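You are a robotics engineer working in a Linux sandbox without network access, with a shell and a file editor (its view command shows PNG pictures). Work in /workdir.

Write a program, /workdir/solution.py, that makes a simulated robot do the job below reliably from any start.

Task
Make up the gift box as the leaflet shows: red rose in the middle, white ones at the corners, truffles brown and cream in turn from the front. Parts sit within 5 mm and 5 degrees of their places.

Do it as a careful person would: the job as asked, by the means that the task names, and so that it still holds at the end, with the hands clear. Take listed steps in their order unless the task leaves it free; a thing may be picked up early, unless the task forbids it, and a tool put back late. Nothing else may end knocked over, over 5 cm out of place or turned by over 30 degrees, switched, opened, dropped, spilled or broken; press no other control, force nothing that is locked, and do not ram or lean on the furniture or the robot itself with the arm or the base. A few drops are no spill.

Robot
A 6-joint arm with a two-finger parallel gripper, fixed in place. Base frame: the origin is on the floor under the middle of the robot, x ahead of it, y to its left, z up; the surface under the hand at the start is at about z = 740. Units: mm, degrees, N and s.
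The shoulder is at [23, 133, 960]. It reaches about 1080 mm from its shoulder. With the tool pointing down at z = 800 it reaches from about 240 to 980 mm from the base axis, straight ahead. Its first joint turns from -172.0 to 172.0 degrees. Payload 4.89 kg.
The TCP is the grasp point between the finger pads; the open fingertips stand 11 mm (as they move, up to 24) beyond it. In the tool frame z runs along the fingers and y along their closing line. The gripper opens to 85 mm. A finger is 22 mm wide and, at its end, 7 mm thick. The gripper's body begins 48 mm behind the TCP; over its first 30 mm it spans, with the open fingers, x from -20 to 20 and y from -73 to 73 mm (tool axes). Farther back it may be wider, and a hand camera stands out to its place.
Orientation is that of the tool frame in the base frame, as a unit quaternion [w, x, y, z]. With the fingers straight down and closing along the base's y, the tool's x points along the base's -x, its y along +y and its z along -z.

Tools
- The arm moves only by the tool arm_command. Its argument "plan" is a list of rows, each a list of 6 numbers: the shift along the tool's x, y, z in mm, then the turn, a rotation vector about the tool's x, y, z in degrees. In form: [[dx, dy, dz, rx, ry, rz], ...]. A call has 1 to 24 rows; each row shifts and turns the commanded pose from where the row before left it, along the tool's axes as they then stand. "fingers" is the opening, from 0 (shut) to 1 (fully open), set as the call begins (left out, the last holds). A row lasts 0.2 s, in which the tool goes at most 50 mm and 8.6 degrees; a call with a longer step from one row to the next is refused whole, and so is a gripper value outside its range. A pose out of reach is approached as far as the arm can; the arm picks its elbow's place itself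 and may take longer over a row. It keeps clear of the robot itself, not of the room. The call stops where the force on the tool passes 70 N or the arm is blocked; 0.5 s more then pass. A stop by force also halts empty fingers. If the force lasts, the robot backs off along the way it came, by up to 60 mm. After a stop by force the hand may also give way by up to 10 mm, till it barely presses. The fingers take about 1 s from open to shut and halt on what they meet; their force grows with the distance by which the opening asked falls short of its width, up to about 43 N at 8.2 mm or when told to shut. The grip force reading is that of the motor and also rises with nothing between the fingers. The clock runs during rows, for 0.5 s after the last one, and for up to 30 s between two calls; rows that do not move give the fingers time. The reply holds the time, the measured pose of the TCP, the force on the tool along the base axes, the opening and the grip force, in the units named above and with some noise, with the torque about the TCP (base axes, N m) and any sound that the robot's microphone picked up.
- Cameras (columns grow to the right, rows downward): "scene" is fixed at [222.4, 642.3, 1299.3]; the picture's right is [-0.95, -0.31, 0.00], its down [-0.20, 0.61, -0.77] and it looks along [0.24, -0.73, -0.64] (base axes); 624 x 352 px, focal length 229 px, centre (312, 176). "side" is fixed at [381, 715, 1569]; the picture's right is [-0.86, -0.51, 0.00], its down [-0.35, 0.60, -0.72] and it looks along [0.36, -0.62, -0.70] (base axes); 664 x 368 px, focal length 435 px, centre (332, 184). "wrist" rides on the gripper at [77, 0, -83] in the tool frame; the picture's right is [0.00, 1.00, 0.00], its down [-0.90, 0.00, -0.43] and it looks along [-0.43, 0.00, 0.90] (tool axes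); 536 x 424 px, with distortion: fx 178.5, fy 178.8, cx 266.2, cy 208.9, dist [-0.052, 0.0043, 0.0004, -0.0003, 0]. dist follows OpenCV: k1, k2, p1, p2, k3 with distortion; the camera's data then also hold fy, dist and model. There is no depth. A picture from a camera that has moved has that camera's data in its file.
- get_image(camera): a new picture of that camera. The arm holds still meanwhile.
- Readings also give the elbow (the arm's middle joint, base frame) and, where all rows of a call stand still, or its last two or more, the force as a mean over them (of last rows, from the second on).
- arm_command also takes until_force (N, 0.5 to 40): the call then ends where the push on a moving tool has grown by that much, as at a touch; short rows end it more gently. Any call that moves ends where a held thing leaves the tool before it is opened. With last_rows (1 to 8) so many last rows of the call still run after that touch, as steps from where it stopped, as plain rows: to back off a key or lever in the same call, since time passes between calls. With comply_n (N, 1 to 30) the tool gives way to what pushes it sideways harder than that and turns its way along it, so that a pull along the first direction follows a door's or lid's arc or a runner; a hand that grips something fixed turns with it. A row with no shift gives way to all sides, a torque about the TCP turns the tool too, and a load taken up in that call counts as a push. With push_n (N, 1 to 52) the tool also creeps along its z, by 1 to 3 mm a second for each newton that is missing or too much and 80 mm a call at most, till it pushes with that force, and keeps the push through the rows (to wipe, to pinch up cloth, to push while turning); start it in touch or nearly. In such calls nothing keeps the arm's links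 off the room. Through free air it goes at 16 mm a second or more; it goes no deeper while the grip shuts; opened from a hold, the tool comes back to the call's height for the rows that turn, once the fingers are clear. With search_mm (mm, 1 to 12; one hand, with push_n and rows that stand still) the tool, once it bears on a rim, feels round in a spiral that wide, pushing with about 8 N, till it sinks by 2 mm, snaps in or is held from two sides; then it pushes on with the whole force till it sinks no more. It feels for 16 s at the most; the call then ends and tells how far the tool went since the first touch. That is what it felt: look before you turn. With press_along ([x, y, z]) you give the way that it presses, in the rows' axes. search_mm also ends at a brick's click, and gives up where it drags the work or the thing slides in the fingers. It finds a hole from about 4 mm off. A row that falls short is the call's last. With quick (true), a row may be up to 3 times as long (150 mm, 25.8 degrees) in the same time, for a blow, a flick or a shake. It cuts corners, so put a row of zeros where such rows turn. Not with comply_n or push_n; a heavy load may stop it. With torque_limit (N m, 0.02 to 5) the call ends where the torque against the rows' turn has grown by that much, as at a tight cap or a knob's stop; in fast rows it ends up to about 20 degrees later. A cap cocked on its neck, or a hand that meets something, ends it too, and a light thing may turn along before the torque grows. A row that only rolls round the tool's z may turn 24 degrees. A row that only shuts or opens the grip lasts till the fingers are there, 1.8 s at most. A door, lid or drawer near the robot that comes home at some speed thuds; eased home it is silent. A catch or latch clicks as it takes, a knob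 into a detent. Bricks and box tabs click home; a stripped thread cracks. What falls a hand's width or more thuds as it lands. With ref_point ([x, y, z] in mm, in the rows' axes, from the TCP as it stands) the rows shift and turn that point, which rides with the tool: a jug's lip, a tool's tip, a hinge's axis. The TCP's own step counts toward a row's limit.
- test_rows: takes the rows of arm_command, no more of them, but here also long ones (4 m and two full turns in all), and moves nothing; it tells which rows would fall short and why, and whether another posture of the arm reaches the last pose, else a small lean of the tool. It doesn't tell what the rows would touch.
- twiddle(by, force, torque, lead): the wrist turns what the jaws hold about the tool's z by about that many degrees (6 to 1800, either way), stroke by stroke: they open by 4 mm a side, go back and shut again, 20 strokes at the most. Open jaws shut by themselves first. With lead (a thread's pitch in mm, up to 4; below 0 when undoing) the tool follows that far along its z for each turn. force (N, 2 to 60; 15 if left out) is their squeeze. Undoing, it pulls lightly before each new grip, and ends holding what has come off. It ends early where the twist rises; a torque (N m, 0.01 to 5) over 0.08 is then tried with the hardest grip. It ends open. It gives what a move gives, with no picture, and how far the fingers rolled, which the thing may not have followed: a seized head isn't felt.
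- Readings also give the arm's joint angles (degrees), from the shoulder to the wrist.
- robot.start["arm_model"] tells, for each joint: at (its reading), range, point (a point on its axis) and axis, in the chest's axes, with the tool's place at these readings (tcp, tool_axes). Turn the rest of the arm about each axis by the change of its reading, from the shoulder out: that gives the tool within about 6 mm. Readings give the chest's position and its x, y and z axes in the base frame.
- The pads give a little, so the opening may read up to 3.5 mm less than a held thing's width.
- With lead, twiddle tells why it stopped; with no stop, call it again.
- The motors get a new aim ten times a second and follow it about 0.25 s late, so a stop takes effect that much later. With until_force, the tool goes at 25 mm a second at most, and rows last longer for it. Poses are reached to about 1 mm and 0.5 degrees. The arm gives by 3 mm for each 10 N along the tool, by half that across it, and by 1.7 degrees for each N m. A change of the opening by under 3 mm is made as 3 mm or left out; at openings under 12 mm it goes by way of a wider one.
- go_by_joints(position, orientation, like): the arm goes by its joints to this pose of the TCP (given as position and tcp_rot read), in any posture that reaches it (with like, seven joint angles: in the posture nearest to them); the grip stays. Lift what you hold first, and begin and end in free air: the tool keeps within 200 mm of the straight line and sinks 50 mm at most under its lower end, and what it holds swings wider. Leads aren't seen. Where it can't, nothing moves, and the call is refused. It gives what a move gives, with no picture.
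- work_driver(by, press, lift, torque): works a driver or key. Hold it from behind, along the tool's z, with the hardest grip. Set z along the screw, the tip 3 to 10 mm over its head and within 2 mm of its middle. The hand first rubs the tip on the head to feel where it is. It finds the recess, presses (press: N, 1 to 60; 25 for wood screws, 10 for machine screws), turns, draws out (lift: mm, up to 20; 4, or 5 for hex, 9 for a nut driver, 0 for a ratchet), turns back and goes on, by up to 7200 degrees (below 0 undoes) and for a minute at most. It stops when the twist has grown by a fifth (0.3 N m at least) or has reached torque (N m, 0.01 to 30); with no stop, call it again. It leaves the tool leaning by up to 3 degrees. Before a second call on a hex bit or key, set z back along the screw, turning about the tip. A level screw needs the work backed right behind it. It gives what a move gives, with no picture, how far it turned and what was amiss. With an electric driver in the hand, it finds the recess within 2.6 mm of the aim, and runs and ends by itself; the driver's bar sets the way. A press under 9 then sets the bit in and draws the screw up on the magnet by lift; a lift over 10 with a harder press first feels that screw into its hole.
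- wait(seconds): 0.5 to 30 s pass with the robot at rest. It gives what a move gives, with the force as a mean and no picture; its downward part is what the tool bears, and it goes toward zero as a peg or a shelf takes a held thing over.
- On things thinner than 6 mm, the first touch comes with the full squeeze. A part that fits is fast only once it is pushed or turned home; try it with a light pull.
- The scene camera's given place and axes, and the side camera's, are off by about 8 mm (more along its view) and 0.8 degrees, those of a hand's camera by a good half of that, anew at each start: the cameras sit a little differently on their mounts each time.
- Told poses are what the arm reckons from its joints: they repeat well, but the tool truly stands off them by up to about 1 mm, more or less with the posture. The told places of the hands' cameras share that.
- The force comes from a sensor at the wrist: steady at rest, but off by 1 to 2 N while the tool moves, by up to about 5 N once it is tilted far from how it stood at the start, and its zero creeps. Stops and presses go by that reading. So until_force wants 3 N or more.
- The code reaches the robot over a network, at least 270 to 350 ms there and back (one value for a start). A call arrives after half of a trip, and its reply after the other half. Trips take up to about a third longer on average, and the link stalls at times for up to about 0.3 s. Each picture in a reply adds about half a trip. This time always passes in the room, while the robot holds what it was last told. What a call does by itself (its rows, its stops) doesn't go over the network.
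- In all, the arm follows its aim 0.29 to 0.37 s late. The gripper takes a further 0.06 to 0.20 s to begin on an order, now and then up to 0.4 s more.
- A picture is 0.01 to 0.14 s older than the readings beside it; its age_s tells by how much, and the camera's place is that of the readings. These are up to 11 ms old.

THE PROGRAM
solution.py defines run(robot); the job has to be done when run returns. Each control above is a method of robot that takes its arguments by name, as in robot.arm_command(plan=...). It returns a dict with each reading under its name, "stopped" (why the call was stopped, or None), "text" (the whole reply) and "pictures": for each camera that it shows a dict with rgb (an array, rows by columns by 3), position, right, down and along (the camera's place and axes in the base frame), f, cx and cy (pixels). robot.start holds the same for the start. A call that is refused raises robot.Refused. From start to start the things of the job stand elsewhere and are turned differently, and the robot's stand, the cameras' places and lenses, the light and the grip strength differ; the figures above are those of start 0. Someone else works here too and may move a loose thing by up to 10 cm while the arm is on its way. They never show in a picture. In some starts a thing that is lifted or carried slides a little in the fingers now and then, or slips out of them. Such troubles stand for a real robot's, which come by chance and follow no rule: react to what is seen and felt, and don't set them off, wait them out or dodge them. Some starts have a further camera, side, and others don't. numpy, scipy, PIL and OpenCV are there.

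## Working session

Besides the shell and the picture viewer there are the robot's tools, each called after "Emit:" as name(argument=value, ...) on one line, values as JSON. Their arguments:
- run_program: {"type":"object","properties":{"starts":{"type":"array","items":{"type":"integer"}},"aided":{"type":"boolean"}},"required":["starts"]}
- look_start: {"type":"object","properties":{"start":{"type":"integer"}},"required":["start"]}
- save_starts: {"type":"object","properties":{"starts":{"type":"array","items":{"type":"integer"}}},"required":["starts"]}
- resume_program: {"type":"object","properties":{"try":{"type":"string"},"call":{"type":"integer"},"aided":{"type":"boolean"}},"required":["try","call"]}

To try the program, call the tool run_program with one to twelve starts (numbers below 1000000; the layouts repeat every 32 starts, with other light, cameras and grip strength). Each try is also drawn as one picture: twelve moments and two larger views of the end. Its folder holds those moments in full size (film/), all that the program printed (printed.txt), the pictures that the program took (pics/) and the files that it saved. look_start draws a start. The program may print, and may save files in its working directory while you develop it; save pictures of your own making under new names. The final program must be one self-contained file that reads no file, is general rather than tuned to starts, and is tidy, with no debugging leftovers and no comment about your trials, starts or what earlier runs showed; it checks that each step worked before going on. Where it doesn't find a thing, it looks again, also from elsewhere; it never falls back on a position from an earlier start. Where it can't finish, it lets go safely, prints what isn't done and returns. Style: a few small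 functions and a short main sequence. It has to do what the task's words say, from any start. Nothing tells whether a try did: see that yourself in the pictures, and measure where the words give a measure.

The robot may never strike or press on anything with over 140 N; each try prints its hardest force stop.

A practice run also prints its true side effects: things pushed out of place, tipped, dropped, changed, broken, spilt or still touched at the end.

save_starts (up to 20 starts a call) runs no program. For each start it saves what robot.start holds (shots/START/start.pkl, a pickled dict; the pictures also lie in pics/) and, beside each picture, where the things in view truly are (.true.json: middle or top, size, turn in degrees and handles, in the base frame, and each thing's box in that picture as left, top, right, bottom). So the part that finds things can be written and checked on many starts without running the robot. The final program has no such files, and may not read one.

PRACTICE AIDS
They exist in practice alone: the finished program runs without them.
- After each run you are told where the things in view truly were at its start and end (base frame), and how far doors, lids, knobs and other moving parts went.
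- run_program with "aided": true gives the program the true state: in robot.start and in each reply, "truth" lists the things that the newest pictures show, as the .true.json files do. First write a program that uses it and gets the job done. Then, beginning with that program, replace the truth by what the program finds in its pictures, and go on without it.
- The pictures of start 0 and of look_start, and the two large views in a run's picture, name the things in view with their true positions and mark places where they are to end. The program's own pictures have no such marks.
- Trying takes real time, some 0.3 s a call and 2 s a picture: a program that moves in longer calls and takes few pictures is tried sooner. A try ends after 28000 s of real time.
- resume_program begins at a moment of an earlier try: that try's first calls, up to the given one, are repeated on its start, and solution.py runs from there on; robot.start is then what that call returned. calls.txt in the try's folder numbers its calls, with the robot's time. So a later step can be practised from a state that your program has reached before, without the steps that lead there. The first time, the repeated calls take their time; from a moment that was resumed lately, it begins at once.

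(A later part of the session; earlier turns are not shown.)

Emit:
run_program(starts=[313,314,315,316,317,318,319,320,321,322,323,324])

```text
start 313: the program ran to its end; ended at 1403 s after 677 calls; force stops 0; side effects: gift rose5 broken; picture: runs/070_start313/film.png
truly, at the start (base frame, mm): wooden gift box middle [818.0, -7.0, 770.0], turned -100.0 degrees; plywood divider middle [641.0, -40.0, 771.0], turned 1.0 degrees; plastic liner middle [681.0, -266.0, 758.0], turned -86.0 degrees; foam bar middle [895.0, -284.0, 762.0], turned 29.0 degrees; foam bar middle [773.0, -524.0, 762.0], turned 12.0 degrees; foam bar middle [921.0, -411.0, 762.0], turned 7.0 degrees; short rose middle [852.0, 360.0, 795.0], turned -83.0 degrees; short rose middle [927.0, 372.0, 795.0], turned -43.0 degrees; short rose middle [796.0, 202.0, 795.0], turned -3.0 degrees; short rose middle [869.0, 212.0, 795.0], turned 37.0 degrees; short rose middle [947.0, 219.0, 795.0], turned 77.0 degrees; short rose middle [774.0, 350.0, 795.0], turned 117.0 degrees; short rose middle [934.0, 295.0, 795.0], turned 157.0 degrees; short rose middle [785.0, 275.0, 795.0], turned -163.0 degrees; short rose middle [861.0, 284.0, 795.0], turned -123.0 degrees; truffle insert middle [715.0, -428.0, 765.0], turned -86.0 degrees
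truly, at the end (base frame, mm): wooden gift box middle [818.0, -6.0, 770.0], turned -100.0 degrees; plywood divider middle [809.0, -62.0, 773.0], turned 80.0 degrees; plastic liner middle [825.0, 32.0, 766.0], turned -100.0 degrees; foam bar middle [823.0, 31.0, 774.0], turned -100.0 degrees; foam bar middle [769.0, 41.0, 774.0], turned 80.0 degrees; foam bar middle [878.0, 21.0, 774.0], turned 80.0 degrees; short rose middle [894.0, 532.0, 752.0], turned -153.0 degrees; short rose middle [769.0, 40.0, 801.0], turned -53.0 degrees; short rose middle [887.0, 78.0, 801.0], turned -37.0 degrees; short rose middle [812.0, -22.0, 801.0], turned -50.0 degrees; short rose middle [825.0, 32.0, 801.0], turned 135.0 degrees; short rose middle [836.0, 86.0, 801.0], turned 130.0 degrees; short rose middle [778.0, 95.0, 801.0], turned 136.0 degrees; short rose middle [880.0, 20.0, 801.0], turned 130.0 degrees; short rose middle [868.0, -35.0, 801.0], turned 139.0 degrees; truffle insert middle [802.0, -100.0, 773.0], turned -100.0 degrees
[101] foam bar: the grip missed the foam bar; [396] white rose: the part slipped out of the fingers; [469] white rose: no white rose is in sight; [516] white rose: no white rose is in sight; [568] white rose: no white rose is in sight; [568] SKIP; [677] Put in, but not seen to sit right:;

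start 314: the program ran to its end; ended at 1161 s after 576 calls; force stops 0; side effects: none; picture: runs/070_start314/film.png
truly, at the start (base frame, mm): wooden gift box middle [799.0, -85.0, 770.0], turned -103.0 degrees; plywood divider middle [604.0, -109.0, 771.0], turned -8.0 degrees; plastic liner middle [645.0, -346.0, 758.0], turned -95.0 degrees; foam bar middle [836.0, -292.0, 762.0], turned 4.0 degrees; foam bar middle [948.0, -382.0, 762.0], turned 11.0 degrees; foam bar middle [883.0, -542.0, 762.0], turned 180.0 degrees; short rose middle [824.0, 287.0, 795.0], turned -100.0 degrees; short rose middle [899.0, 275.0, 795.0], turned -60.0 degrees; short rose middle [723.0, 153.0, 795.0], turned -20.0 degrees; short rose middle [796.0, 140.0, 795.0], turned 20.0 degrees; short rose middle [873.0, 123.0, 795.0], turned 60.0 degrees; short rose middle [746.0, 301.0, 795.0], turned 100.0 degrees; short rose middle [883.0, 200.0, 795.0], turned 140.0 degrees; short rose middle [735.0, 225.0, 795.0], turned 180.0 degrees; short rose middle [809.0, 212.0, 795.0], turned -140.0 degrees; truffle insert middle [662.0, -583.0, 765.0], turned 170.0 degrees
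truly, at the end (base frame, mm): wooden gift box middle [799.0, -85.0, 770.0], turned -103.0 degrees; plywood divider middle [785.0, -140.0, 773.0], turned 77.0 degrees; plastic liner middle [808.0, -49.0, 766.0], turned -103.0 degrees; foam bar middle [752.0, -37.0, 774.0], turned 77.0 degrees; foam bar middle [861.0, -61.0, 774.0], turned -103.0 degrees; foam bar middle [805.0, -50.0, 774.0], turned -103.0 degrees; short rose middle [766.0, 18.0, 801.0], turned -45.0 degrees; short rose middle [751.0, -36.0, 801.0], turned -56.0 degrees; short rose middle [875.0, -7.0, 801.0], turned -40.0 degrees; short rose middle [790.0, -103.0, 801.0], turned -55.0 degrees; short rose middle [807.0, -50.0, 801.0], turned 124.0 degrees; short rose middle [818.0, 4.0, 801.0], turned 131.0 degrees; short rose middle [739.0, -92.0, 801.0], turned 133.0 degrees; short rose middle [861.0, -60.0, 801.0], turned 124.0 degrees; short rose middle [848.0, -117.0, 801.0], turned 135.0 degrees; truffle insert middle [778.0, -179.0, 773.0], turned -103.0 degrees
[576] The gift box is made up.;

start 315: the program ran to its end; ended at 1097 s after 512 calls; force stops 0; side effects: none; picture: runs/070_start315/film.png
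truly, at the start (base frame, mm): wooden gift box middle [608.0, -380.0, 770.0], turned -136.0 degrees; plywood divider middle [531.0, -251.0, 771.0], turned -33.0 degrees; plastic liner middle [320.0, -496.0, 758.0], turned -70.0 degrees; foam bar middle [537.0, -586.0, 762.0], turned -50.0 degrees; foam bar middle [500.0, -726.0, 762.0], turned 114.0 degrees; foam bar middle [357.0, -790.0, 762.0], turned 100.0 degrees; short rose middle [867.0, -106.0, 795.0], turned -121.0 degrees; short rose middle [933.0, -144.0, 795.0], turned -81.0 degrees; short rose middle [725.0, -196.0, 795.0], turned -41.0 degrees; short rose middle [788.0, -234.0, 795.0], turned -1.0 degrees; short rose middle [854.0, -277.0, 795.0], turned 39.0 degrees; short rose middle [800.0, -66.0, 795.0], turned 79.0 degrees; short rose middle [891.0, -209.0, 795.0], turned 119.0 degrees; short rose middle [762.0, -132.0, 795.0], turned 159.0 degrees; short rose middle [827.0, -171.0, 795.0], turned -161.0 degrees; truffle insert middle [126.0, -669.0, 765.0], turned 79.0 degrees
truly, at the end (base frame, mm): wooden gift box middle [608.0, -381.0, 770.0], turned -136.0 degrees; plywood divider middle [567.0, -420.0, 773.0], turned 44.0 degrees; plastic liner middle [636.0, -353.0, 766.0], turned 44.0 degrees; foam bar middle [595.0, -314.0, 774.0], turned -136.0 degrees; foam bar middle [633.0, -353.0, 774.0], turned 44.0 degrees; foam bar middle [673.0, -392.0, 774.0], turned 44.0 degrees; short rose middle [636.0, -274.0, 801.0], turned -77.0 degrees; short rose middle [594.0, -312.0, 801.0], turned -87.0 degrees; short rose middle [714.0, -353.0, 801.0], turned -72.0 degrees; short rose middle [593.0, -389.0, 801.0], turned -88.0 degrees; short rose middle [635.0, -354.0, 801.0], turned 94.0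 degrees; short rose middle [674.0, -316.0, 801.0], turned 94.0 degrees; short rose middle [554.0, -352.0, 801.0], turned 100.0 degrees; short rose middle [671.0, -394.0, 801.0], turned 93.0 degrees; short rose middle [632.0, -432.0, 801.0], turned 103.0 degrees; truffle insert middle [541.0, -448.0, 773.0], turned -136.0 degrees
[512] The gift box is made up.;

start 316: the program ran to its end; ended at 1166 s after 551 calls; force stops 0; side effects: none; picture: runs/070_start316/film.png
truly, at the start (base frame, mm): wooden gift box middle [838.0, -34.0, 770.0], turned -93.0 degrees; plywood divider middle [658.0, -47.0, 771.0], turned -12.0 degrees; plastic liner middle [700.0, -327.0, 758.0], turned 180.0 degrees; foam bar middle [926.0, -243.0, 762.0], turned 13.0 degrees; foam bar middle [919.0, -338.0, 762.0], turned 3.0 degrees; foam bar middle [965.0, -425.0, 762.0], turned -4.0 degrees; short rose middle [850.0, 319.0, 795.0], turned -91.0 degrees; short rose middle [926.0, 320.0, 795.0], turned -51.0 degrees; short rose middle [772.0, 170.0, 795.0], turned -11.0 degrees; short rose middle [846.0, 170.0, 795.0], turned 29.0 degrees; short rose middle [924.0, 166.0, 795.0], turned 69.0 degrees; short rose middle [771.0, 321.0, 795.0], turned 109.0 degrees; short rose middle [922.0, 243.0, 795.0], turned 149.0 degrees; short rose middle [772.0, 244.0, 795.0], turned -171.0 degrees; short rose middle [848.0, 243.0, 795.0], turned -131.0 degrees; truffle insert middle [774.0, -573.0, 765.0], turned 79.0 degrees
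truly, at the end (base frame, mm): wooden gift box middle [838.0, -34.0, 770.0], turned -93.0 degrees; plywood divider middle [836.0, -91.0, 773.0], turned -93.0 degrees; plastic liner middle [841.0, 4.0, 766.0], turned -93.0 degrees; foam bar middle [784.0, 6.0, 774.0], turned -93.0 degrees; foam bar middle [896.0, 1.0, 774.0], turned 87.0 degrees; foam bar middle [839.0, 3.0, 774.0], turned 87.0 degrees; short rose middle [788.0, 63.0, 801.0], turned -34.0 degrees; short rose middle [782.0, 6.0, 801.0], turned -46.0 degrees; short rose middle [899.0, 57.0, 801.0], turned -30.0 degrees; short rose middle [834.0, -51.0, 801.0], turned -44.0 degrees; short rose middle [841.0, 3.0, 801.0], turned 137.0 degrees; short rose middle [842.0, 59.0, 801.0], turned 137.0 degrees; short rose middle [781.0, -51.0, 801.0], turned 143.0 degrees; short rose middle [896.0, -1.0, 801.0], turned 135.0 degrees; short rose middle [893.0, -57.0, 801.0], turned 145.0 degrees; truffle insert middle [834.0, -129.0, 773.0], turned -93.0 degrees
[551] The gift box is made up.;

start 317: the program ran to its end; ended at 1398 s after 683 calls; force stops 0; side effects: none; picture: runs/070_start317/film.png
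truly, at the start (base frame, mm): wooden gift box middle [826.0, -19.0, 770.0], turned -89.0 degrees; plywood divider middle [651.0, -28.0, 771.0], turned -9.0 degrees; plastic liner middle [705.0, -273.0, 758.0], turned -82.0 degrees; foam bar middle [1016.0, -434.0, 762.0], turned -120.0 degrees; foam bar middle [1005.0, -234.0, 762.0], turned 4.0 degrees; foam bar middle [847.0, -437.0, 762.0], turned 0.0 degrees; short rose middle [802.0, 341.0, 795.0], turned -80.0 degrees; short rose middle [876.0, 357.0, 795.0], turned -40.0 degrees; short rose middle [754.0, 180.0, 795.0], turned 0.0 degrees; short rose middle [826.0, 194.0, 795.0], turned 40.0 degrees; short rose middle [904.0, 205.0, 795.0], turned 80.0 degrees; short rose middle [724.0, 328.0, 795.0], turned 120.0 degrees; short rose middle [887.0, 280.0, 795.0], turned 160.0 degrees; short rose middle [739.0, 253.0, 795.0], turned -160.0 degrees; short rose middle [814.0, 266.0, 795.0], turned -120.0 degrees; truffle insert middle [677.0, -490.0, 765.0], turned -8.0 degrees
truly, at the end (base frame, mm): wooden gift box middle [826.0, -19.0, 770.0], turned -89.0 degrees; plywood divider middle [828.0, -74.0, 773.0], turned -88.0 degrees; plastic liner middle [825.0, 20.0, 766.0], turned -88.0 degrees; foam bar middle [825.0, 19.0, 774.0], turned -88.0 degrees; foam bar middle [882.0, 21.0, 774.0], turned -88.0 degrees; foam bar middle [769.0, 18.0, 774.0], turned 92.0 degrees; short rose middle [768.0, 74.0, 801.0], turned -30.0 degrees; short rose middle [767.0, 19.0, 801.0], turned -38.0 degrees; short rose middle [881.0, 78.0, 801.0], turned -28.0 degrees; short rose middle [826.0, -38.0, 801.0], turned -39.0 degrees; short rose middle [827.0, 19.0, 801.0], turned 138.0 degrees; short rose middle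 [823.0, 74.0, 801.0], turned 141.0 degrees; short rose middle [770.0, -39.0, 801.0], turned 149.0 degrees; short rose middle [882.0, 20.0, 801.0], turned 144.0 degrees; short rose middle [883.0, -36.0, 801.0], turned 150.0 degrees; truffle insert middle [829.0, -114.0, 773.0], turned -88.0 degrees
[269] brown truffle: the part slipped out of the fingers; [338] brown truffle: the brown truffle does not go in; [683] The gift box is made up.;

start 318: the program ran to its end; ended at 1078 s after 492 calls; force stops 0; side effects: none; picture: runs/070_start318/film.png
truly, at the start (base frame, mm): wooden gift box middle [684.0, -297.0, 770.0], turned -135.0 degrees; plywood divider middle [501.0, -239.0, 771.0], turned -69.0 degrees; plastic liner middle [397.0, -421.0, 758.0], turned -134.0 degrees; foam bar middle [596.0, -495.0, 762.0], turned -50.0 degrees; foam bar middle [568.0, -647.0, 762.0], turned 122.0 degrees; foam bar middle [484.0, -774.0, 762.0], turned -169.0 degrees; short rose middle [939.0, -43.0, 795.0], turned -150.0 degrees; short rose middle [979.0, -108.0, 795.0], turned -110.0 degrees; short rose middle [772.0, -53.0, 795.0], turned -70.0 degrees; short rose middle [809.0, -116.0, 795.0], turned -30.0 degrees; short rose middle [846.0, -186.0, 795.0], turned 10.0 degrees; short rose middle [900.0, 25.0, 795.0], turned 50.0 degrees; short rose middle [911.0, -144.0, 795.0], turned 90.0 degrees; short rose middle [835.0, -15.0, 795.0], turned 130.0 degrees; short rose middle [873.0, -80.0, 795.0], turned 170.0 degrees; truffle insert middle [216.0, -568.0, 765.0], turned -40.0 degrees
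truly, at the end (base frame, mm): wooden gift box middle [710.0, -356.0, 770.0], turned -131.0 degrees; plywood divider middle [674.0, -399.0, 773.0], turned -132.0 degrees; plastic liner middle [736.0, -326.0, 766.0], turned -131.0 degrees; foam bar middle [693.0, -289.0, 774.0], turned -131.0 degrees; foam bar middle [777.0, -363.0, 774.0], turned 49.0 degrees; foam bar middle [734.0, -327.0, 774.0], turned -131.0 degrees; short rose middle [655.0, -333.0, 801.0], turned 107.0 degrees; short rose middle [691.0, -288.0, 801.0], turned -84.0 degrees; short rose middle [815.0, -320.0, 801.0], turned -69.0 degrees; short rose middle [776.0, -361.0, 801.0], turned -81.0 degrees; short rose middle [732.0, -326.0, 801.0], turned -86.0 degrees; short rose middle [696.0, -371.0, 801.0], turned 98.0 degrees; short rose middle [729.0, -248.0, 801.0], turned 108.0 degrees; short rose middle [770.0, -285.0, 801.0], turned 97.0 degrees; short rose middle [740.0, -405.0, 801.0], turned 105.0 degrees; truffle insert middle [647.0, -427.0, 773.0], turned -132.0 degrees
[365] white rose: the box keeps moving; [492] The gift box is made up.;

start 319: the program ran to its end; ended at 1016 s after 495 calls; force stops 0; side effects: none; picture: runs/070_start319/film.png
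truly, at the start (base frame, mm): wooden gift box middle [755.0, 115.0, 770.0], turned -87.0 degrees; plywood divider middle [602.0, 37.0, 771.0], turned -12.0 degrees; plastic liner middle [653.0, -157.0, 758.0], turned -92.0 degrees; foam bar middle [879.0, -101.0, 762.0], turned 8.0 degrees; foam bar middle [913.0, -187.0, 762.0], turned 4.0 degrees; foam bar middle [869.0, -365.0, 762.0], turned 30.0 degrees; short rose middle [791.0, 471.0, 795.0], turned -94.0 degrees; short rose middle [867.0, 468.0, 795.0], turned -54.0 degrees; short rose middle [706.0, 326.0, 795.0], turned -14.0 degrees; short rose middle [779.0, 322.0, 795.0], turned 26.0 degrees; short rose middle [857.0, 314.0, 795.0], turned 66.0 degrees; short rose middle [712.0, 476.0, 795.0], turned 106.0 degrees; short rose middle [859.0, 391.0, 795.0], turned 146.0 degrees; short rose middle [709.0, 400.0, 795.0], turned -174.0 degrees; short rose middle [785.0, 395.0, 795.0], turned -134.0 degrees; truffle insert middle [645.0, -364.0, 765.0], turned -23.0 degrees
truly, at the end (base frame, mm): wooden gift box middle [755.0, 115.0, 770.0], turned -87.0 degrees; plywood divider middle [759.0, 58.0, 773.0], turned -87.0 degrees; plastic liner middle [752.0, 152.0, 766.0], turned -87.0 degrees; foam bar middle [696.0, 148.0, 774.0], turned -87.0 degrees; foam bar middle [807.0, 155.0, 774.0], turned 94.0 degrees; foam bar middle [752.0, 151.0, 774.0], turned 94.0 degrees; short rose middle [694.0, 204.0, 801.0], turned -28.0 degrees; short rose middle [694.0, 148.0, 801.0], turned -42.0 degrees; short rose middle [804.0, 212.0, 801.0], turned -23.0 degrees; short rose middle [746.0, 206.0, 801.0], turned -39.0 degrees; short rose middle [754.0, 150.0, 801.0], turned 140.0 degrees; short rose middle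 [756.0, 94.0, 801.0], turned 143.0 degrees; short rose middle [701.0, 91.0, 801.0], turned 154.0 degrees; short rose middle [807.0, 154.0, 801.0], turned 142.0 degrees; short rose middle [811.0, 98.0, 801.0], turned 152.0 degrees; truffle insert middle [761.0, 19.0, 773.0], turned -87.0 degrees
[56] liner: the liner is no longer there; [495] The gift box is made up.;

start 320: the program ran to its end; ended at 1058 s after 511 calls; force stops 0; side effects: none; picture: runs/070_start320/film.png
truly, at the start (base frame, mm): wooden gift box middle [757.0, 39.0, 770.0], turned -90.0 degrees; plywood divider middle [603.0, 87.0, 771.0], turned 14.0 degrees; plastic liner middle [646.0, -205.0, 758.0], turned -91.0 degrees; foam bar middle [849.0, -140.0, 762.0], turned -1.0 degrees; foam bar middle [906.0, -274.0, 762.0], turned -30.0 degrees; foam bar middle [881.0, -438.0, 762.0], turned -51.0 degrees; short rose middle [760.0, 441.0, 795.0], turned -70.0 degrees; short rose middle [831.0, 469.0, 795.0], turned -30.0 degrees; short rose middle [740.0, 275.0, 795.0], turned 10.0 degrees; short rose middle [809.0, 300.0, 795.0], turned 50.0 degrees; short rose middle [884.0, 324.0, 795.0], turned 90.0 degrees; short rose middle [686.0, 415.0, 795.0], turned 130.0 degrees; short rose middle [855.0, 396.0, 795.0], turned 170.0 degrees; short rose middle [714.0, 343.0, 795.0], turned -150.0 degrees; short rose middle [785.0, 369.0, 795.0], turned -110.0 degrees; truffle insert middle [640.0, -478.0, 765.0], turned 133.0 degrees
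truly, at the end (base frame, mm): wooden gift box middle [757.0, 39.0, 770.0], turned -90.0 degrees; plywood divider middle [759.0, -18.0, 773.0], turned 90.0 degrees; plastic liner middle [758.0, 78.0, 766.0], turned -90.0 degrees; foam bar middle [703.0, 79.0, 774.0], turned 89.0 degrees; foam bar middle [813.0, 78.0, 774.0], turned -90.0 degrees; foam bar middle [757.0, 76.0, 774.0], turned -91.0 degrees; short rose middle [703.0, 136.0, 801.0], turned -30.0 degrees; short rose middle [703.0, 78.0, 801.0], turned -38.0 degrees; short rose middle [814.0, 134.0, 801.0], turned -28.0 degrees; short rose middle [757.0, 19.0, 801.0], turned -41.0 degrees; short rose middle [759.0, 76.0, 801.0], turned 140.0 degrees; short rose middle [760.0, 131.0, 801.0], turned 140.0 degrees; short rose middle [702.0, 22.0, 801.0], turned 148.0 degrees; short rose middle [814.0, 76.0, 801.0], turned 139.0 degrees; short rose middle [813.0, 21.0, 801.0], turned 150.0 degrees; truffle insert middle [758.0, -57.0, 773.0], turned -90.0 degrees
[511] The gift box is made up.;

start 321: the program ran to its end; ended at 1177 s after 544 calls; force stops 0; side effects: none; picture: runs/070_start321/film.png
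truly, at the start (base frame, mm): wooden gift box middle [732.0, -60.0, 770.0], turned -86.0 degrees; plywood divider middle [574.0, -88.0, 771.0], turned 1.0 degrees; plastic liner middle [577.0, -341.0, 758.0], turned -89.0 degrees; foam bar middle [802.0, -267.0, 762.0], turned -5.0 degrees; foam bar middle [862.0, -373.0, 762.0], turned -21.0 degrees; foam bar middle [824.0, -526.0, 762.0], turned -17.0 degrees; short rose middle [745.0, 351.0, 795.0], turned -79.0 degrees; short rose middle [819.0, 367.0, 795.0], turned -39.0 degrees; short rose middle [698.0, 190.0, 795.0], turned 1.0 degrees; short rose middle [771.0, 204.0, 795.0], turned 41.0 degrees; short rose middle [849.0, 216.0, 795.0], turned 81.0 degrees; short rose middle [667.0, 337.0, 795.0], turned 121.0 degrees; short rose middle [831.0, 291.0, 795.0], turned 161.0 degrees; short rose middle [683.0, 262.0, 795.0], turned -159.0 degrees; short rose middle [758.0, 276.0, 795.0], turned -119.0 degrees; truffle insert middle [592.0, -580.0, 765.0], turned 166.0 degrees
truly, at the end (base frame, mm): wooden gift box middle [732.0, -60.0, 770.0], turned -86.0 degrees; plywood divider middle [735.0, -116.0, 773.0], turned 94.0 degrees; plastic liner middle [729.0, -22.0, 766.0], turned -86.0 degrees; foam bar middle [673.0, -28.0, 774.0], turned 94.0 degrees; foam bar middle [785.0, -18.0, 774.0], turned -86.0 degrees; foam bar middle [728.0, -23.0, 774.0], turned 94.0 degrees; short rose middle [668.0, 30.0, 801.0], turned -27.0 degrees; short rose middle [673.0, -28.0, 801.0], turned -39.0 degrees; short rose middle [781.0, 39.0, 801.0], turned -21.0 degrees; short rose middle [730.0, -78.0, 801.0], turned -37.0 degrees; short rose middle [729.0, -21.0, 801.0], turned 144.0 degrees; short rose middle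 [725.0, 31.0, 801.0], turned 144.0 degrees; short rose middle [677.0, -85.0, 801.0], turned 154.0 degrees; short rose middle [785.0, -19.0, 801.0], turned 142.0 degrees; short rose middle [789.0, -75.0, 801.0], turned 153.0 degrees; truffle insert middle [739.0, -154.0, 773.0], turned -86.0 degrees
[544] The gift box is made up.;

start 322: the program ran to its end; ended at 1145 s after 563 calls; force stops 0; side effects: none; picture: runs/070_start322/film.png
truly, at the start (base frame, mm): wooden gift box middle [770.0, 48.0, 770.0], turned -91.0 degrees; plywood divider middle [614.0, 51.0, 771.0], turned 9.0 degrees; plastic liner middle [658.0, -242.0, 758.0], turned -89.0 degrees; foam bar middle [850.0, -155.0, 762.0], turned 0.0 degrees; foam bar middle [858.0, -245.0, 762.0], turned -2.0 degrees; foam bar middle [1016.0, -376.0, 762.0], turned 122.0 degrees; short rose middle [775.0, 394.0, 795.0], turned -85.0 degrees; short rose middle [850.0, 403.0, 795.0], turned -45.0 degrees; short rose middle [713.0, 237.0, 795.0], turned -5.0 degrees; short rose middle [787.0, 245.0, 795.0], turned 35.0 degrees; short rose middle [865.0, 249.0, 795.0], turned 75.0 degrees; short rose middle [696.0, 387.0, 795.0], turned 115.0 degrees; short rose middle [855.0, 326.0, 795.0], turned 155.0 degrees; short rose middle [705.0, 311.0, 795.0], turned -165.0 degrees; short rose middle [781.0, 318.0, 795.0], turned -125.0 degrees; truffle insert middle [743.0, -457.0, 765.0], turned -98.0 degrees
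truly, at the end (base frame, mm): wooden gift box middle [770.0, 48.0, 770.0], turned -91.0 degrees; plywood divider middle [769.0, -8.0, 773.0], turned 89.0 degrees; plastic liner middle [771.0, 88.0, 766.0], turned -91.0 degrees; foam bar middle [714.0, 88.0, 774.0], turned -91.0 degrees; foam bar middle [826.0, 86.0, 774.0], turned 90.0 degrees; foam bar middle [769.0, 86.0, 774.0], turned 89.0 degrees; short rose middle [714.0, 145.0, 801.0], turned -32.0 degrees; short rose middle [713.0, 87.0, 801.0], turned -42.0 degrees; short rose middle [827.0, 144.0, 801.0], turned -27.0 degrees; short rose middle [769.0, 30.0, 801.0], turned -42.0 degrees; short rose middle [771.0, 87.0, 801.0], turned 137.0 degrees; short rose middle [770.0, 141.0, 801.0], turned 141.0 degrees; short rose middle [713.0, 31.0, 801.0], turned 145.0 degrees; short rose middle [828.0, 85.0, 801.0], turned 138.0 degrees; short rose middle [825.0, 30.0, 801.0], turned 146.0 degrees; truffle insert middle [768.0, -48.0, 773.0], turned -91.0 degrees
[563] The gift box is made up.;

start 323: the program ran to its end; ended at 1111 s after 511 calls; force stops 0; side effects: none; picture: runs/070_start323/film.png
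truly, at the start (base frame, mm): wooden gift box middle [694.0, -20.0, 770.0], turned -92.0 degrees; plywood divider middle [551.0, 16.0, 771.0], turned -14.0 degrees; plastic liner middle [585.0, -277.0, 758.0], turned -95.0 degrees; foam bar middle [789.0, -213.0, 762.0], turned 0.0 degrees; foam bar middle [839.0, -350.0, 762.0], turned -4.0 degrees; foam bar middle [841.0, -542.0, 762.0], turned -118.0 degrees; short rose middle [722.0, 346.0, 795.0], turned -90.0 degrees; short rose middle [798.0, 347.0, 795.0], turned -50.0 degrees; short rose middle [645.0, 196.0, 795.0], turned -10.0 degrees; short rose middle [719.0, 196.0, 795.0], turned 30.0 degrees; short rose middle [798.0, 193.0, 795.0], turned 70.0 degrees; short rose middle [643.0, 346.0, 795.0], turned 110.0 degrees; short rose middle [795.0, 270.0, 795.0], turned 150.0 degrees; short rose middle [644.0, 270.0, 795.0], turned -170.0 degrees; short rose middle [720.0, 269.0, 795.0], turned -130.0 degrees; truffle insert middle [603.0, -578.0, 765.0], turned -90.0 degrees
truly, at the end (base frame, mm): wooden gift box middle [694.0, -20.0, 770.0], turned -92.0 degrees; plywood divider middle [693.0, -76.0, 773.0], turned -92.0 degrees; plastic liner middle [695.0, 20.0, 766.0], turned -91.0 degrees; foam bar middle [640.0, 20.0, 774.0], turned -92.0 degrees; foam bar middle [751.0, 18.0, 774.0], turned 89.0 degrees; foam bar middle [695.0, 19.0, 774.0], turned -91.0 degrees; short rose middle [642.0, 77.0, 801.0], turned -34.0 degrees; short rose middle [638.0, 20.0, 801.0], turned -43.0 degrees; short rose middle [753.0, 75.0, 801.0], turned -30.0 degrees; short rose middle [694.0, -38.0, 801.0], turned -43.0 degrees; short rose middle [695.0, 18.0, 801.0], turned 136.0 degrees; short rose middle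 [697.0, 73.0, 801.0], turned 137.0 degrees; short rose middle [639.0, -37.0, 801.0], turned 146.0 degrees; short rose middle [752.0, 16.0, 801.0], turned 137.0 degrees; short rose middle [749.0, -38.0, 801.0], turned 149.0 degrees; truffle insert middle [691.0, -115.0, 773.0], turned -92.0 degrees
[155] insert: the insert is no longer there; [511] The gift box is made up.;

start 324: the program ran to its end; ended at 1137 s after 546 calls; force stops 0; side effects: none; picture: runs/070_start324/film.png
truly, at the start (base frame, mm): wooden gift box middle [831.0, 42.0, 770.0], turned -94.0 degrees; plywood divider middle [663.0, -9.0, 771.0], turned -18.0 degrees; plastic liner middle [701.0, -211.0, 758.0], turned -79.0 degrees; foam bar middle [875.0, -210.0, 762.0], turned 101.0 degrees; foam bar middle [821.0, -440.0, 762.0], turned -3.0 degrees; foam bar middle [974.0, -345.0, 762.0], turned -1.0 degrees; short rose middle [801.0, 386.0, 795.0], turned -92.0 degrees; short rose middle [877.0, 386.0, 795.0], turned -52.0 degrees; short rose middle [720.0, 239.0, 795.0], turned -12.0 degrees; short rose middle [794.0, 237.0, 795.0], turned 28.0 degrees; short rose middle [873.0, 232.0, 795.0], turned 68.0 degrees; short rose middle [722.0, 389.0, 795.0], turned 108.0 degrees; short rose middle [872.0, 309.0, 795.0], turned 148.0 degrees; short rose middle [721.0, 313.0, 795.0], turned -172.0 degrees; short rose middle [797.0, 310.0, 795.0], turned -132.0 degrees; truffle insert middle [702.0, -355.0, 765.0], turned -90.0 degrees
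truly, at the end (base frame, mm): wooden gift box middle [831.0, 42.0, 770.0], turned -94.0 degrees; plywood divider middle [828.0, -14.0, 773.0], turned -93.0 degrees; plastic liner middle [835.0, 81.0, 766.0], turned -94.0 degrees; foam bar middle [778.0, 84.0, 774.0], turned 87.0 degrees; foam bar middle [889.0, 77.0, 774.0], turned 87.0 degrees; foam bar middle [834.0, 80.0, 774.0], turned 86.0 degrees; short rose middle [783.0, 140.0, 801.0], turned -35.0 degrees; short rose middle [779.0, 85.0, 801.0], turned -46.0 degrees; short rose middle [891.0, 133.0, 801.0], turned -30.0 degrees; short rose middle [828.0, 24.0, 801.0], turned -46.0 degrees; short rose middle [836.0, 79.0, 801.0], turned 136.0 degrees; short rose middle [837.0, 135.0, 801.0], turned 136.0 degrees; short rose middle [775.0, 27.0, 801.0], turned 147.0 degrees; short rose middle [889.0, 75.0, 801.0], turned 135.0 degrees; short rose middle [886.0, 20.0, 801.0], turned 147.0 degrees; truffle insert middle [826.0, -53.0, 773.0], turned -93.0 degrees
[53] liner: the liner is no longer there; [546] The gift box is made up.;
```

```bash
cd /workdir && awk -F'[][ ]' '$2>=378 && $2<=412' runs/070_start313/log.txt | cut -c1-220; echo ======; awk -F'[][ ]' '$2>=255 && $2<=365' runs/070_start317/log.txt | grep -v "fit \|search" | cut -c1-200
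```

```text
[380 837s]   plant (869.5 -31.3 751.0 y-55.0) [0 0] -> 1.46 
[381 839s]    grip 42.4 -> 42.3 f0.1 F[0.4, -0.2, 0.5]
[382 840s] INSPECT white rose
[384 842s]     fit white by (0.2 -0.0 0.0 y0.1) 1.00
[384 842s]     fit white by (0.0 -0.0 0.0 y-0.0) 0.96
[384 842s]     fit white by (0.0 0.0 0.0 y-0.0) 0.96
[384 842s]   see_built v white rose [4. 4. 0. 0. 0. 4.] -> True (17.7 55.1 11.0 y44.8)
[384 842s] INSTALL white rose
[386 847s]     search white [[(853.6 361.9 745.0 y-94.1) 1.00]]
[386 847s]   plan_grip white rose white(853.6 361.9 745.0 y-94.1)1.00 -> [(853.6 361.9 832.3 y92.9) (853.6 361.9 745.0 y-94.1)] 
[387 849s]    grip 52.0 -> 52.4 f0.0 F[0.5, -0.8, 1.1]
[389 852s]     fit white by (0.0 0.0 0.0 y-0.0) 0.92
[393 862s]   enter (853.6 361.9 832.3 y92.9) 28 -> 0.57 
[394 864s]    grip 31.4 -> 34.4 f13.0 F[0.1, -0.5, 3.5]
[395 866s]    STOP stopped in row 3: the held thing left the tool; the commande  [852.6, 360.4, 881.7] [0.0, -0.3, 0.1] [0.06, -0.01, -0.02] 30.0
[396 867s]    grip 25.0 -> 24.9 f0.0 F[0.0, -0.4, 0.1]
[396 867s] PRINT white rose: the part slipped out of the fingers
[398 870s]     search white [[(931.9 295.6 745.0 y-33.2) 1.00]]
[398 870s]   plan_grip white rose white(931.9 295.6 745.0 y-33.2)1.00 -> [(931.9 295.6 832.3 y153.7 t5.0) (931.9 295.6 745.0 y-33.2)] 
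[399 872s]    grip 52.0 -> 52.1 f0.1 F[0.3, -0.9, 0.9]
[401 876s]     fit white by (0.0 -0.0 0.0 y0.0) 0.96
[404 884s]   enter (931.9 295.6 832.3 y153.7 t5.0) 28 -> 0.56 
[405 886s]    grip 31.4 -> 33.9 f8.9 F[-0.5, -0.8, 3.3]
[406 888s] PUT white rose
[408 891s]     fit white by (1.0 5.6 0.0 y0.1) 0.62
[408 891s]     search white [[(823.0 -6.5 740.0 y-99.4) 0.80] [(771.1 2.4 740.0 y-99.5) 0.33] [(696.0 6.6 740.0 y-89.9) 0.14]]
[408 891s]     fit green by (-0.5 -0.5 0.0 y0.0) 0.26
[408 891s]   see_built v foam bar -> False (-39.1 -56.8 12.0 y-0.1)
[409 891s]     stem [ 4.  -1.9 87. ]
[409 891s]     fit green by (-3.6 -2.5 0.0 y0.0) 1.00
[411 894s]     stem [ 4.  -2.3 87.2]
[411 894s]     fit green by (-0.1 -0.1 0.0 y0.0) 0.81
[411 894s]   aim (782.7 96.6 751.0 y-54.5) -> (778.4 98.1 751.0 y-54.5) [ 4.  -2.3 87.2]
======
[255 579s]    grip 31.9 -> 32.0 f0.0 F[1.0, -0.5, 0.5]
[256 580s] INSPECT cream truffle
[258 583s]   see_built v cream truffle [4. 4. 0. 0. 0. 4.] -> True (95.8 -26.4 30.0 y0.0)
[258 583s] INSTALL brown truffle
[260 588s]   plan_grip brown truffle brown(643.2 314.5 743.5 y90.8)1.00 -> [(643.2 314.5 781.0 y-179.2) (643.2 314.5 743.5 y-89.2)] 
[261 589s]    grip 38.0 -> 38.0 f0.0 F[0.8, 0.0, 1.5]
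[265 600s]   enter (642.9 314.5 781.0 y-179.2) 16.50 -> 1.01 
[266 602s]    grip 21.0 -> 25.9 f11.7 F[0.9, -0.5, 1.4]
[267 605s] PUT brown truffle
[268 608s]    STOP stopped in row 10: the held thing left the tool; the command  [707.4, -38.5, 897.8] [0.3, -0.6, 1.2] [0.06, 0.04, -0.01] 20.9
[269 609s]    grip 15.9 -> 16.0 f0.0 F[0.4, -0.2, 0.8]
[269 609s] PRINT brown truffle: the part slipped out of the fingers
[271 612s]    grip 0.0 -> 0.0 f16.7 F[1.1, -1.4, 0.9]
[283 631s]   hunt brown truffle [708.9 -37.2 860. ] -> (693.6 41.7 753.0 y-96.1) []
[285 636s]   plan_grip brown truffle brown(694.2 43.8 740.0 y-96.1)1.00 -> [(694.2 43.8 777.5 y173.9) (694.2 43.8 740.0 y-96.1)] 
[285 636s]   stands_ready brown truffle (693.6 41.7 753.0 y-96.1) -> True 
[287 638s]   plan_grip brown truffle brown(694.3 43.5 740.0 y-96.1)1.00 -> [(694.3 43.5 777.5 y173.9) (694.3 43.5 740.0 y-96.1)] 
[288 640s]    grip 38.0 -> 38.0 f0.1 F[0.7, -0.6, 1.3]
[294 654s]   enter (693.1 43.3 777.5 y173.9) 16.50 -> -0.08 
[295 656s]    grip 21.0 -> 25.6 f10.1 F[-0.1, -0.9, 1.8]
[296 658s] PUT brown truffle
[298 661s]   see_built v insert -> True (95.6 0.2 8.0 y0.0)
[304 676s]    STOP stopped in row 19: the force on the tool changed by as much   [840.5, -114.0, 815.3] [0.7, -0.3, 2.2] [0.02, 0.02, -0.01] 25.2
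[304 676s]   enter (841.8 -112.0 811.0 y-178.5) 15 -> 4.22 
[307 679s]   see_built v insert -> True (95.6 0.1 8.0 y-0.0)
[310 690s]    STOP stopped in row 19: the force on the tool changed by as much   [840.6, -113.7, 815.4] [0.1, -0.6, 2.5] [0.05, -0.03, 0.0] 25.2
[310 690s]   enter (842.2 -112.5 811.0 y-178.5) 15 -> 4.32 
[313 693s]   see_built v insert -> True (95.6 -0.0 8.0 y0.0)
[319 708s]    STOP stopped in row 17: the force on the tool changed by as much   [840.1, -112.0, 815.4] [0.2, -0.6, 2.0] [0.06, -0.03, -0.02] 25.2
[319 708s]   enter (841.0 -111.5 811.0 y-178.5) 15 -> 4.32 
[322 710s]   see_built v insert -> True (95.6 0.2 8.0 y-0.0)
[328 725s]    STOP stopped in row 18: the force on the tool changed by as much   [838.0, -114.2, 815.4] [0.9, -0.5, 2.0] [0.03, 0.1, -0.02] 25.2
[328 725s]   enter (840.8 -112.8 811.0 y-178.5) 15 -> 4.32 
[331 728s]   see_built v insert -> True (95.5 0.2 8.0 y0.0)
[337 742s]    STOP stopped in row 18: the force on the tool changed by as much   [841.1, -111.9, 815.3] [1.1, -0.1, 2.2] [-0.01, 0.09, -0.01] 25.2
[337 742s]   enter (842.7 -111.0 811.0 y-178.5) 15 -> 4.23 
[338 744s] PRINT brown truffle: the brown truffle does not go in
[338 744s] SET_DOWN brown truffle
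[340 753s]    STOP stopped in row 23: the force on the tool changed by as much   [704.4, -271.9, 781.3] [0.9, -0.2, 2.4] [-0.03, 0.06, -0.02] 25.2
[341 754s]    grip 35.2 -> 35.6 f0.1 F[0.5, 0.0, 1.6]
[344 759s]    grip 0.0 -> 0.0 f17.3 F[0.6, -0.4, 0.5]
[356 779s]   hunt brown truffle [ 705.9 -270.5  758.7] -> (705.2 -269.8 753.0 y-121.1) []
[358 786s]   plan_grip brown truffle brown(706.6 -270.1 740.0 y-121.1)1.00 -> [(706.6 -270.1 777.5 y148.9) (706.6 -270.1 740.0 y-121.1)] 
[358 786s]   stands_ready brown truffle (705.2 -269.8 753.0 y-121.1) -> True 
[360 787s]   plan_grip brown truffle brown(706.6 -270.1 740.0 y-121.1)1.00 -> [(706.6 -270.1 777.5 y148.9) (706.6 -270.1 740.0 y-121.1)] 
[361 790s]    grip 38.0 -> 38.0 f0.1 F[0.6, -0.6, 1.1]
[365 800s]   enter (705.7 -269.8 777.5 y148.9) 16.50 -> -0.86 
```

View /workdir/runs/070_start313/film.png

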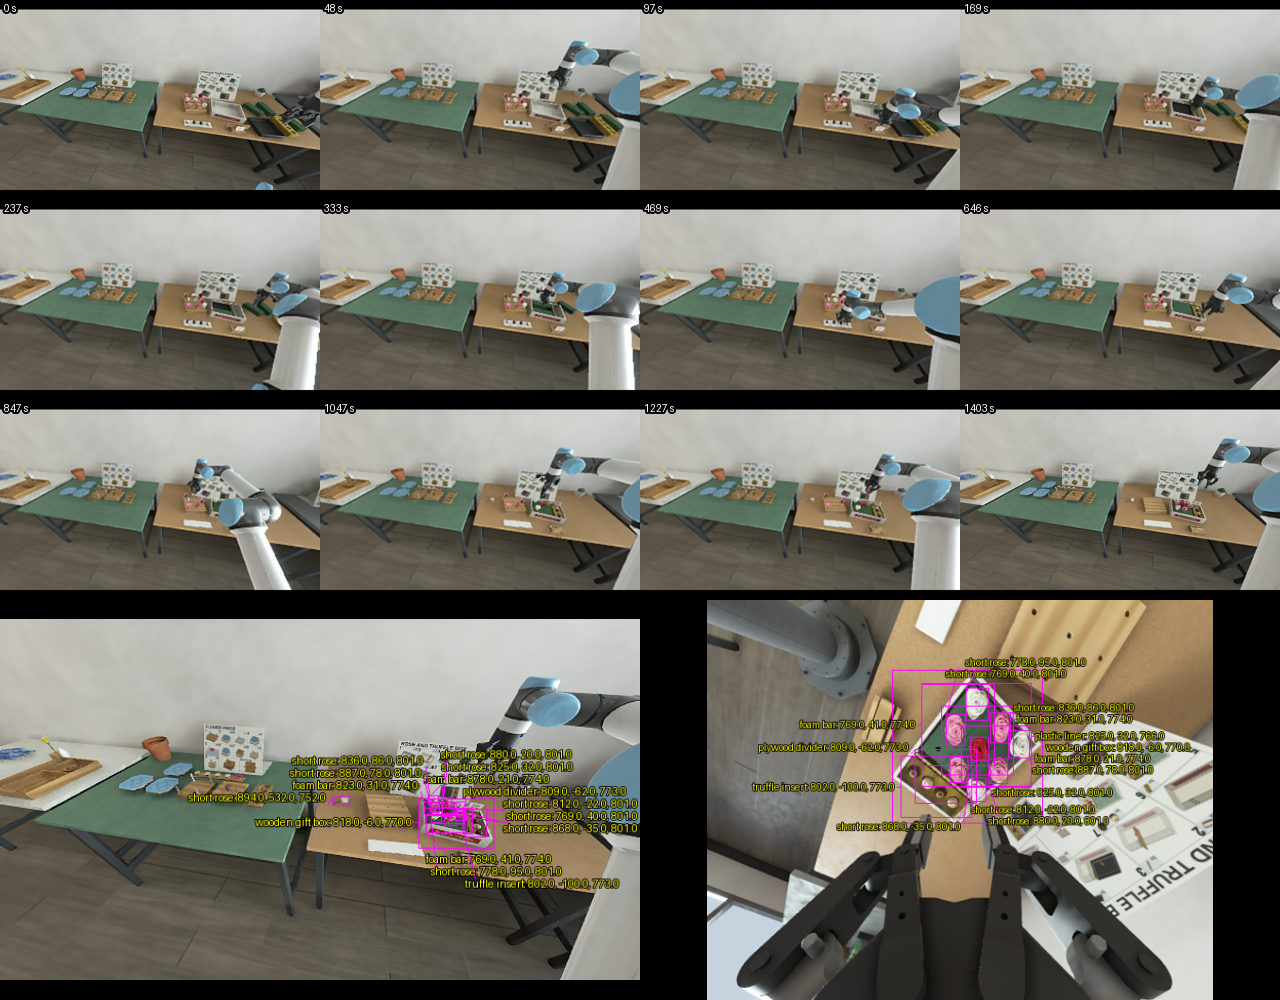

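```bash
cd /workdir && awk -F'[][ ]' '$2>=300' runs/070_start313/log.txt | grep -E "plan_grip|grip [23][0-9]\.[0-9] ->|STOP|plant|PRINT|enter" | cut -c1-190; for r in runs/070_*; do echo -n "$r: "; awk '/INSTALL red/{f=1} f && /grip (2[89]|3[012])\.[0-9] ->/{printf "%s/%s/%s ", $4,$6,$7}' $r/log.txt; echo; done
```

```text
[300 682s]    STOP stopped in row 19: the force on the tool changed by as much   [880.6, -113.4, 854.6] [0.0, -0.6, 1.4] [0.08, 0.0, 0.01] 1.7
[300 682s]   enter (881.7 -111.5 848.3 y-99.8) 14 -> 2.21 
[306 692s]   plan_grip red rose red(946.9 218.8 745.0 y-112.7)1.00 -> [(946.9 218.8 832.3 y69.4 t3.0) (946.9 218.8 745.0 y-112.7)] 
[315 713s]   enter (946.9 218.8 832.3 y69.4 t3.0) 28 -> 0.16 
[316 716s]    grip 31.0 -> 33.9 f10.8 F[-0.5, -0.8, 2.9]
[326 736s]    STOP stopped in row 17: the force on the tool changed by as much   [823.7, 28.8, 843.6] [0.3, -0.7, 1.4] [0.11, -0.07, 0.02] 33.9
[326 736s]   plant (824.1 33.1 751.0 y-54.9) [0 0] -> 3.16 
[332 744s]   plan_grip white rose white(796.5 206.7 745.0 y-21.4)1.00 -> [(796.5 206.7 832.3 y165.6) (796.5 206.7 745.0 y-21.4)] 
[340 760s]   enter (796.5 206.7 832.3 y165.6) 28 -> 1.06 
[341 762s]    grip 31.4 -> 34.4 f9.3 F[-0.3, -0.7, 0.7]
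[353 784s]    STOP stopped in row 17: the force on the tool changed by as much   [887.4, 77.7, 844.0] [-0.2, -0.2, 1.2] [0.04, -0.07, 0.01] 34.4
[353 784s]   plant (889.1 78.3 751.0 y-55.1) [0 0] -> 3.55 
[359 792s]   plan_grip white rose white(861.6 285.0 745.0 y43.7)1.00 -> [(861.6 285.0 832.3 y-129.3) (861.6 285.0 745.0 y43.7)] 
[367 810s]   enter (861.6 285.0 832.3 y-129.3) 28 -> -0.65 
[368 812s]    grip 31.4 -> 34.4 f9.9 F[0.1, -0.3, 3.3]
[380 837s]   plant (869.5 -31.3 751.0 y-55.0) [0 0] -> 1.46 
[386 847s]   plan_grip white rose white(853.6 361.9 745.0 y-94.1)1.00 -> [(853.6 361.9 832.3 y92.9) (853.6 361.9 745.0 y-94.1)] 
[393 862s]   enter (853.6 361.9 832.3 y92.9) 28 -> 0.57 
[394 864s]    grip 31.4 -> 34.4 f13.0 F[0.1, -0.5, 3.5]
[395 866s]    STOP stopped in row 3: the held thing left the tool; the commande  [852.6, 360.4, 881.7] [0.0, -0.3, 0.1] [0.06, -0.01, -0.02] 30.0
[396 867s]    grip 25.0 -> 24.9 f0.0 F[0.0, -0.4, 0.1]
[396 867s] PRINT white rose: the part slipped out of the fingers
[398 870s]   plan_grip white rose white(931.9 295.6 745.0 y-33.2)1.00 -> [(931.9 295.6 832.3 y153.7 t5.0) (931.9 295.6 745.0 y-33.2)] 
[404 884s]   enter (931.9 295.6 832.3 y153.7 t5.0) 28 -> 0.56 
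[405 886s]    grip 31.4 -> 33.9 f8.9 F[-0.5, -0.8, 3.3]
[415 906s]    STOP stopped in row 17: the force on the tool changed by as much   [777.9, 96.3, 843.7] [0.1, -1.0, 1.0] [0.14, 0.0, 0.01] 33.9
[415 906s]   plant (782.7 96.6 751.0 y-54.5) [0 0] -> 3.27 
[469 1008s] PRINT white rose: no white rose is in sight
[516 1102s] PRINT white rose: no white rose is in sight
[568 1199s] PRINT white rose: no white rose is in sight
[568 1199s] PRINT SKIP the white rose could not be put in its place
[570 1202s]   plan_grip pink rose pink(785.4 275.6 745.0 y13.3)1.00 -> [(785.4 275.6 832.3 y-169.7) (785.4 275.6 745.0 y13.3)] 
[578 1220s]   enter (785.4 275.6 832.3 y-169.7) 28 -> 0.45 
[579 1222s]    grip 29.9 -> 32.8 f9.2 F[0.0, -0.3, 0.5]
[591 1245s]    STOP stopped in row 17: the force on the tool changed by as much   [877.8, 21.6, 843.2] [0.1, -0.3, 0.9] [0.05, -0.07, 0.01] 32.8
[591 1245s]   plant (879.0 23.8 751.0 y-55.0) [0 0] -> 2.75 
[597 1254s]   plan_grip pink rose pink(771.9 353.4 745.0 y-65.9)1.00 -> [(771.9 353.4 832.3 y111.1) (771.9 353.4 745.0 y-65.9)] 
[605 1269s]   enter (771.9 353.4 832.3 y111.1) 28 -> 0.95 
[606 1272s]    STOP stopped in row 1: the held thing left the tool; the commande  [772.1, 352.4, 837.6] [-0.1, -0.5, 0.6] [0.09, -0.02, -0.01] 30.5
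[606 1272s]    grip 29.9 -> 30.5 f0.1 F[-0.1, -0.5, 0.6]
[607 1273s]    grip 25.5 -> 28.0 f5.9 F[0.2, -0.7, 0.9]
[619 1295s]    STOP stopped in row 17: the force on the tool changed by as much   [832.6, 86.6, 843.7] [0.2, -0.1, 0.8] [0.03, -0.02, 0.0] 28.0
[619 1295s]   plant (833.8 88.5 751.0 y-54.8) [0 0] -> 3.24 
[620 1296s]    grip 36.0 -> 36.1 f0.0 F[0.0, -0.1, 0.3]
[625 1303s]   plan_grip pink rose pink(868.9 215.4 745.0 y34.4)1.00 -> [(868.9 215.4 832.3 y-148.6) (868.9 215.4 745.0 y34.4)] 
[633 1320s]   enter (868.9 215.4 832.3 y-148.6) 28 -> 0.24 
[634 1322s]    grip 29.9 -> 32.5 f9.5 F[0.2, -0.1, 0.2]
[648 1348s]    STOP stopped in row 17: the force on the tool changed by as much   [812.9, -24.4, 843.0] [0.3, -0.6, 0.9] [0.06, -0.04, 0.01] 32.5
[648 1348s]   plant (814.3 -22.2 751.0 y-54.8) [0 0] -> 2.54 
[654 1358s]   plan_grip pink rose pink(925.7 374.0 745.0 y-42.8)1.00 -> [(925.7 374.0 832.3 y133.9 t10.0) (925.7 374.0 745.0 y-42.8)] 
[660 1370s]   enter (925.7 374.0 832.3 y133.9 t10.0) 28 -> 0.54 
[661 1373s]    grip 29.9 -> 33.3 f9.4 F[-0.3, -0.6, 0.3]
[672 1395s]   plant (773.4 43.2 751.0 y-54.9) [0 0] -> 2.34 
[677 1402s] PRINT Put in, but not seen to sit right: white rose
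runs/070_start313: 31.0/33.9/f10.8 31.4/34.4/f9.3 31.4/34.4/f9.9 31.4/34.4/f13.0 31.4/33.9/f8.9 29.9/32.8/f9.2 29.9/30.5/f0.1 29.9/32.5/f9.5 29.9/33.3/f9.4 
runs/070_start314: 30.6/34.3/f9.3 31.0/34.3/f9.6 31.0/34.0/f11.2 31.0/34.3/f9.8 31.0/34.0/f11.0 29.5/32.6/f8.5 29.5/32.6/f8.5 29.5/32.6/f8.1 29.5/32.6/f8.9 
runs/070_start315: 30.9/34.6/f8.0 31.3/34.9/f8.7 31.3/34.6/f7.7 31.3/34.6/f9.4 31.3/34.9/f8.7 29.8/32.8/f7.4 29.8/32.8/f7.0 29.8/32.8/f7.4 29.8/32.8/f6.9 
runs/070_start316: 31.5/34.0/f9.8 31.9/34.8/f8.4 31.9/34.4/f8.3 31.9/34.4/f8.1 31.9/34.8/f8.6 30.4/33.3/f6.1 30.4/32.9/f7.1 30.4/33.3/f5.7 30.4/33.3/f8.2 
runs/070_start317: 29.6/34.0/f9.0 30.0/34.7/f9.7 30.0/34.4/f10.3 30.0/34.4/f9.2 30.0/34.4/f8.1 28.5/32.4/f9.5 28.5/32.8/f8.2 28.5/32.8/f9.4 28.5/32.8/f9.3 
runs/070_start318: 30.3/33.9/f10.7 30.7/33.9/f11.6 30.7/34.4/f12.8 30.7/33.6/f9.0 30.7/33.9/f12.7 29.2/31.6/f8.2 29.2/32.5/f9.9 29.2/32.5/f10.4 29.2/32.5/f10.2 
runs/070_start319: 31.1/34.4/f8.3 31.5/34.4/f9.5 31.5/34.4/f8.2 31.5/34.4/f8.1 31.5/34.4/f7.8 30.0/32.8/f8.2 30.0/32.8/f7.7 30.0/32.8/f7.9 30.0/33.5/f10.3 
runs/070_start320: 29.9/34.6/f9.2 30.3/34.6/f8.8 30.3/34.9/f8.7 30.3/34.6/f8.6 30.3/34.6/f7.9 28.8/32.6/f8.0 28.8/32.6/f7.2 28.8/32.6/f6.6 28.8/32.6/f8.4 
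runs/070_start321: 30.3/34.4/f8.9 30.7/34.4/f10.9 30.7/34.4/f8.8 30.7/34.0/f10.2 30.7/34.4/f9.8 29.2/32.8/f7.9 29.2/32.3/f9.8 29.2/32.8/f7.8 29.2/32.8/f10.4 
runs/070_start322: 29.7/33.9/f9.6 30.1/34.3/f10.6 30.1/34.7/f11.8 30.1/33.9/f11.6 30.1/34.3/f11.6 28.6/32.4/f9.5 28.6/32.4/f8.4 28.6/32.4/f9.8 28.6/32.4/f9.7 
runs/070_start323: 31.5/33.9/f9.8 31.9/34.6/f8.0 31.9/34.9/f8.9 31.9/34.6/f8.8 31.9/34.6/f8.4 30.4/33.3/f6.2 30.4/32.6/f8.1 30.4/33.3/f6.6 30.4/32.6/f7.4 
runs/070_start324: 29.8/34.4/f8.0 30.2/34.7/f7.3 30.2/34.7/f7.6 30.2/34.4/f7.7 30.2/34.7/f7.8 28.7/32.8/f7.6 28.7/32.8/f6.6 28.7/32.8/f6.6 28.7/33.3/f6.9 
```

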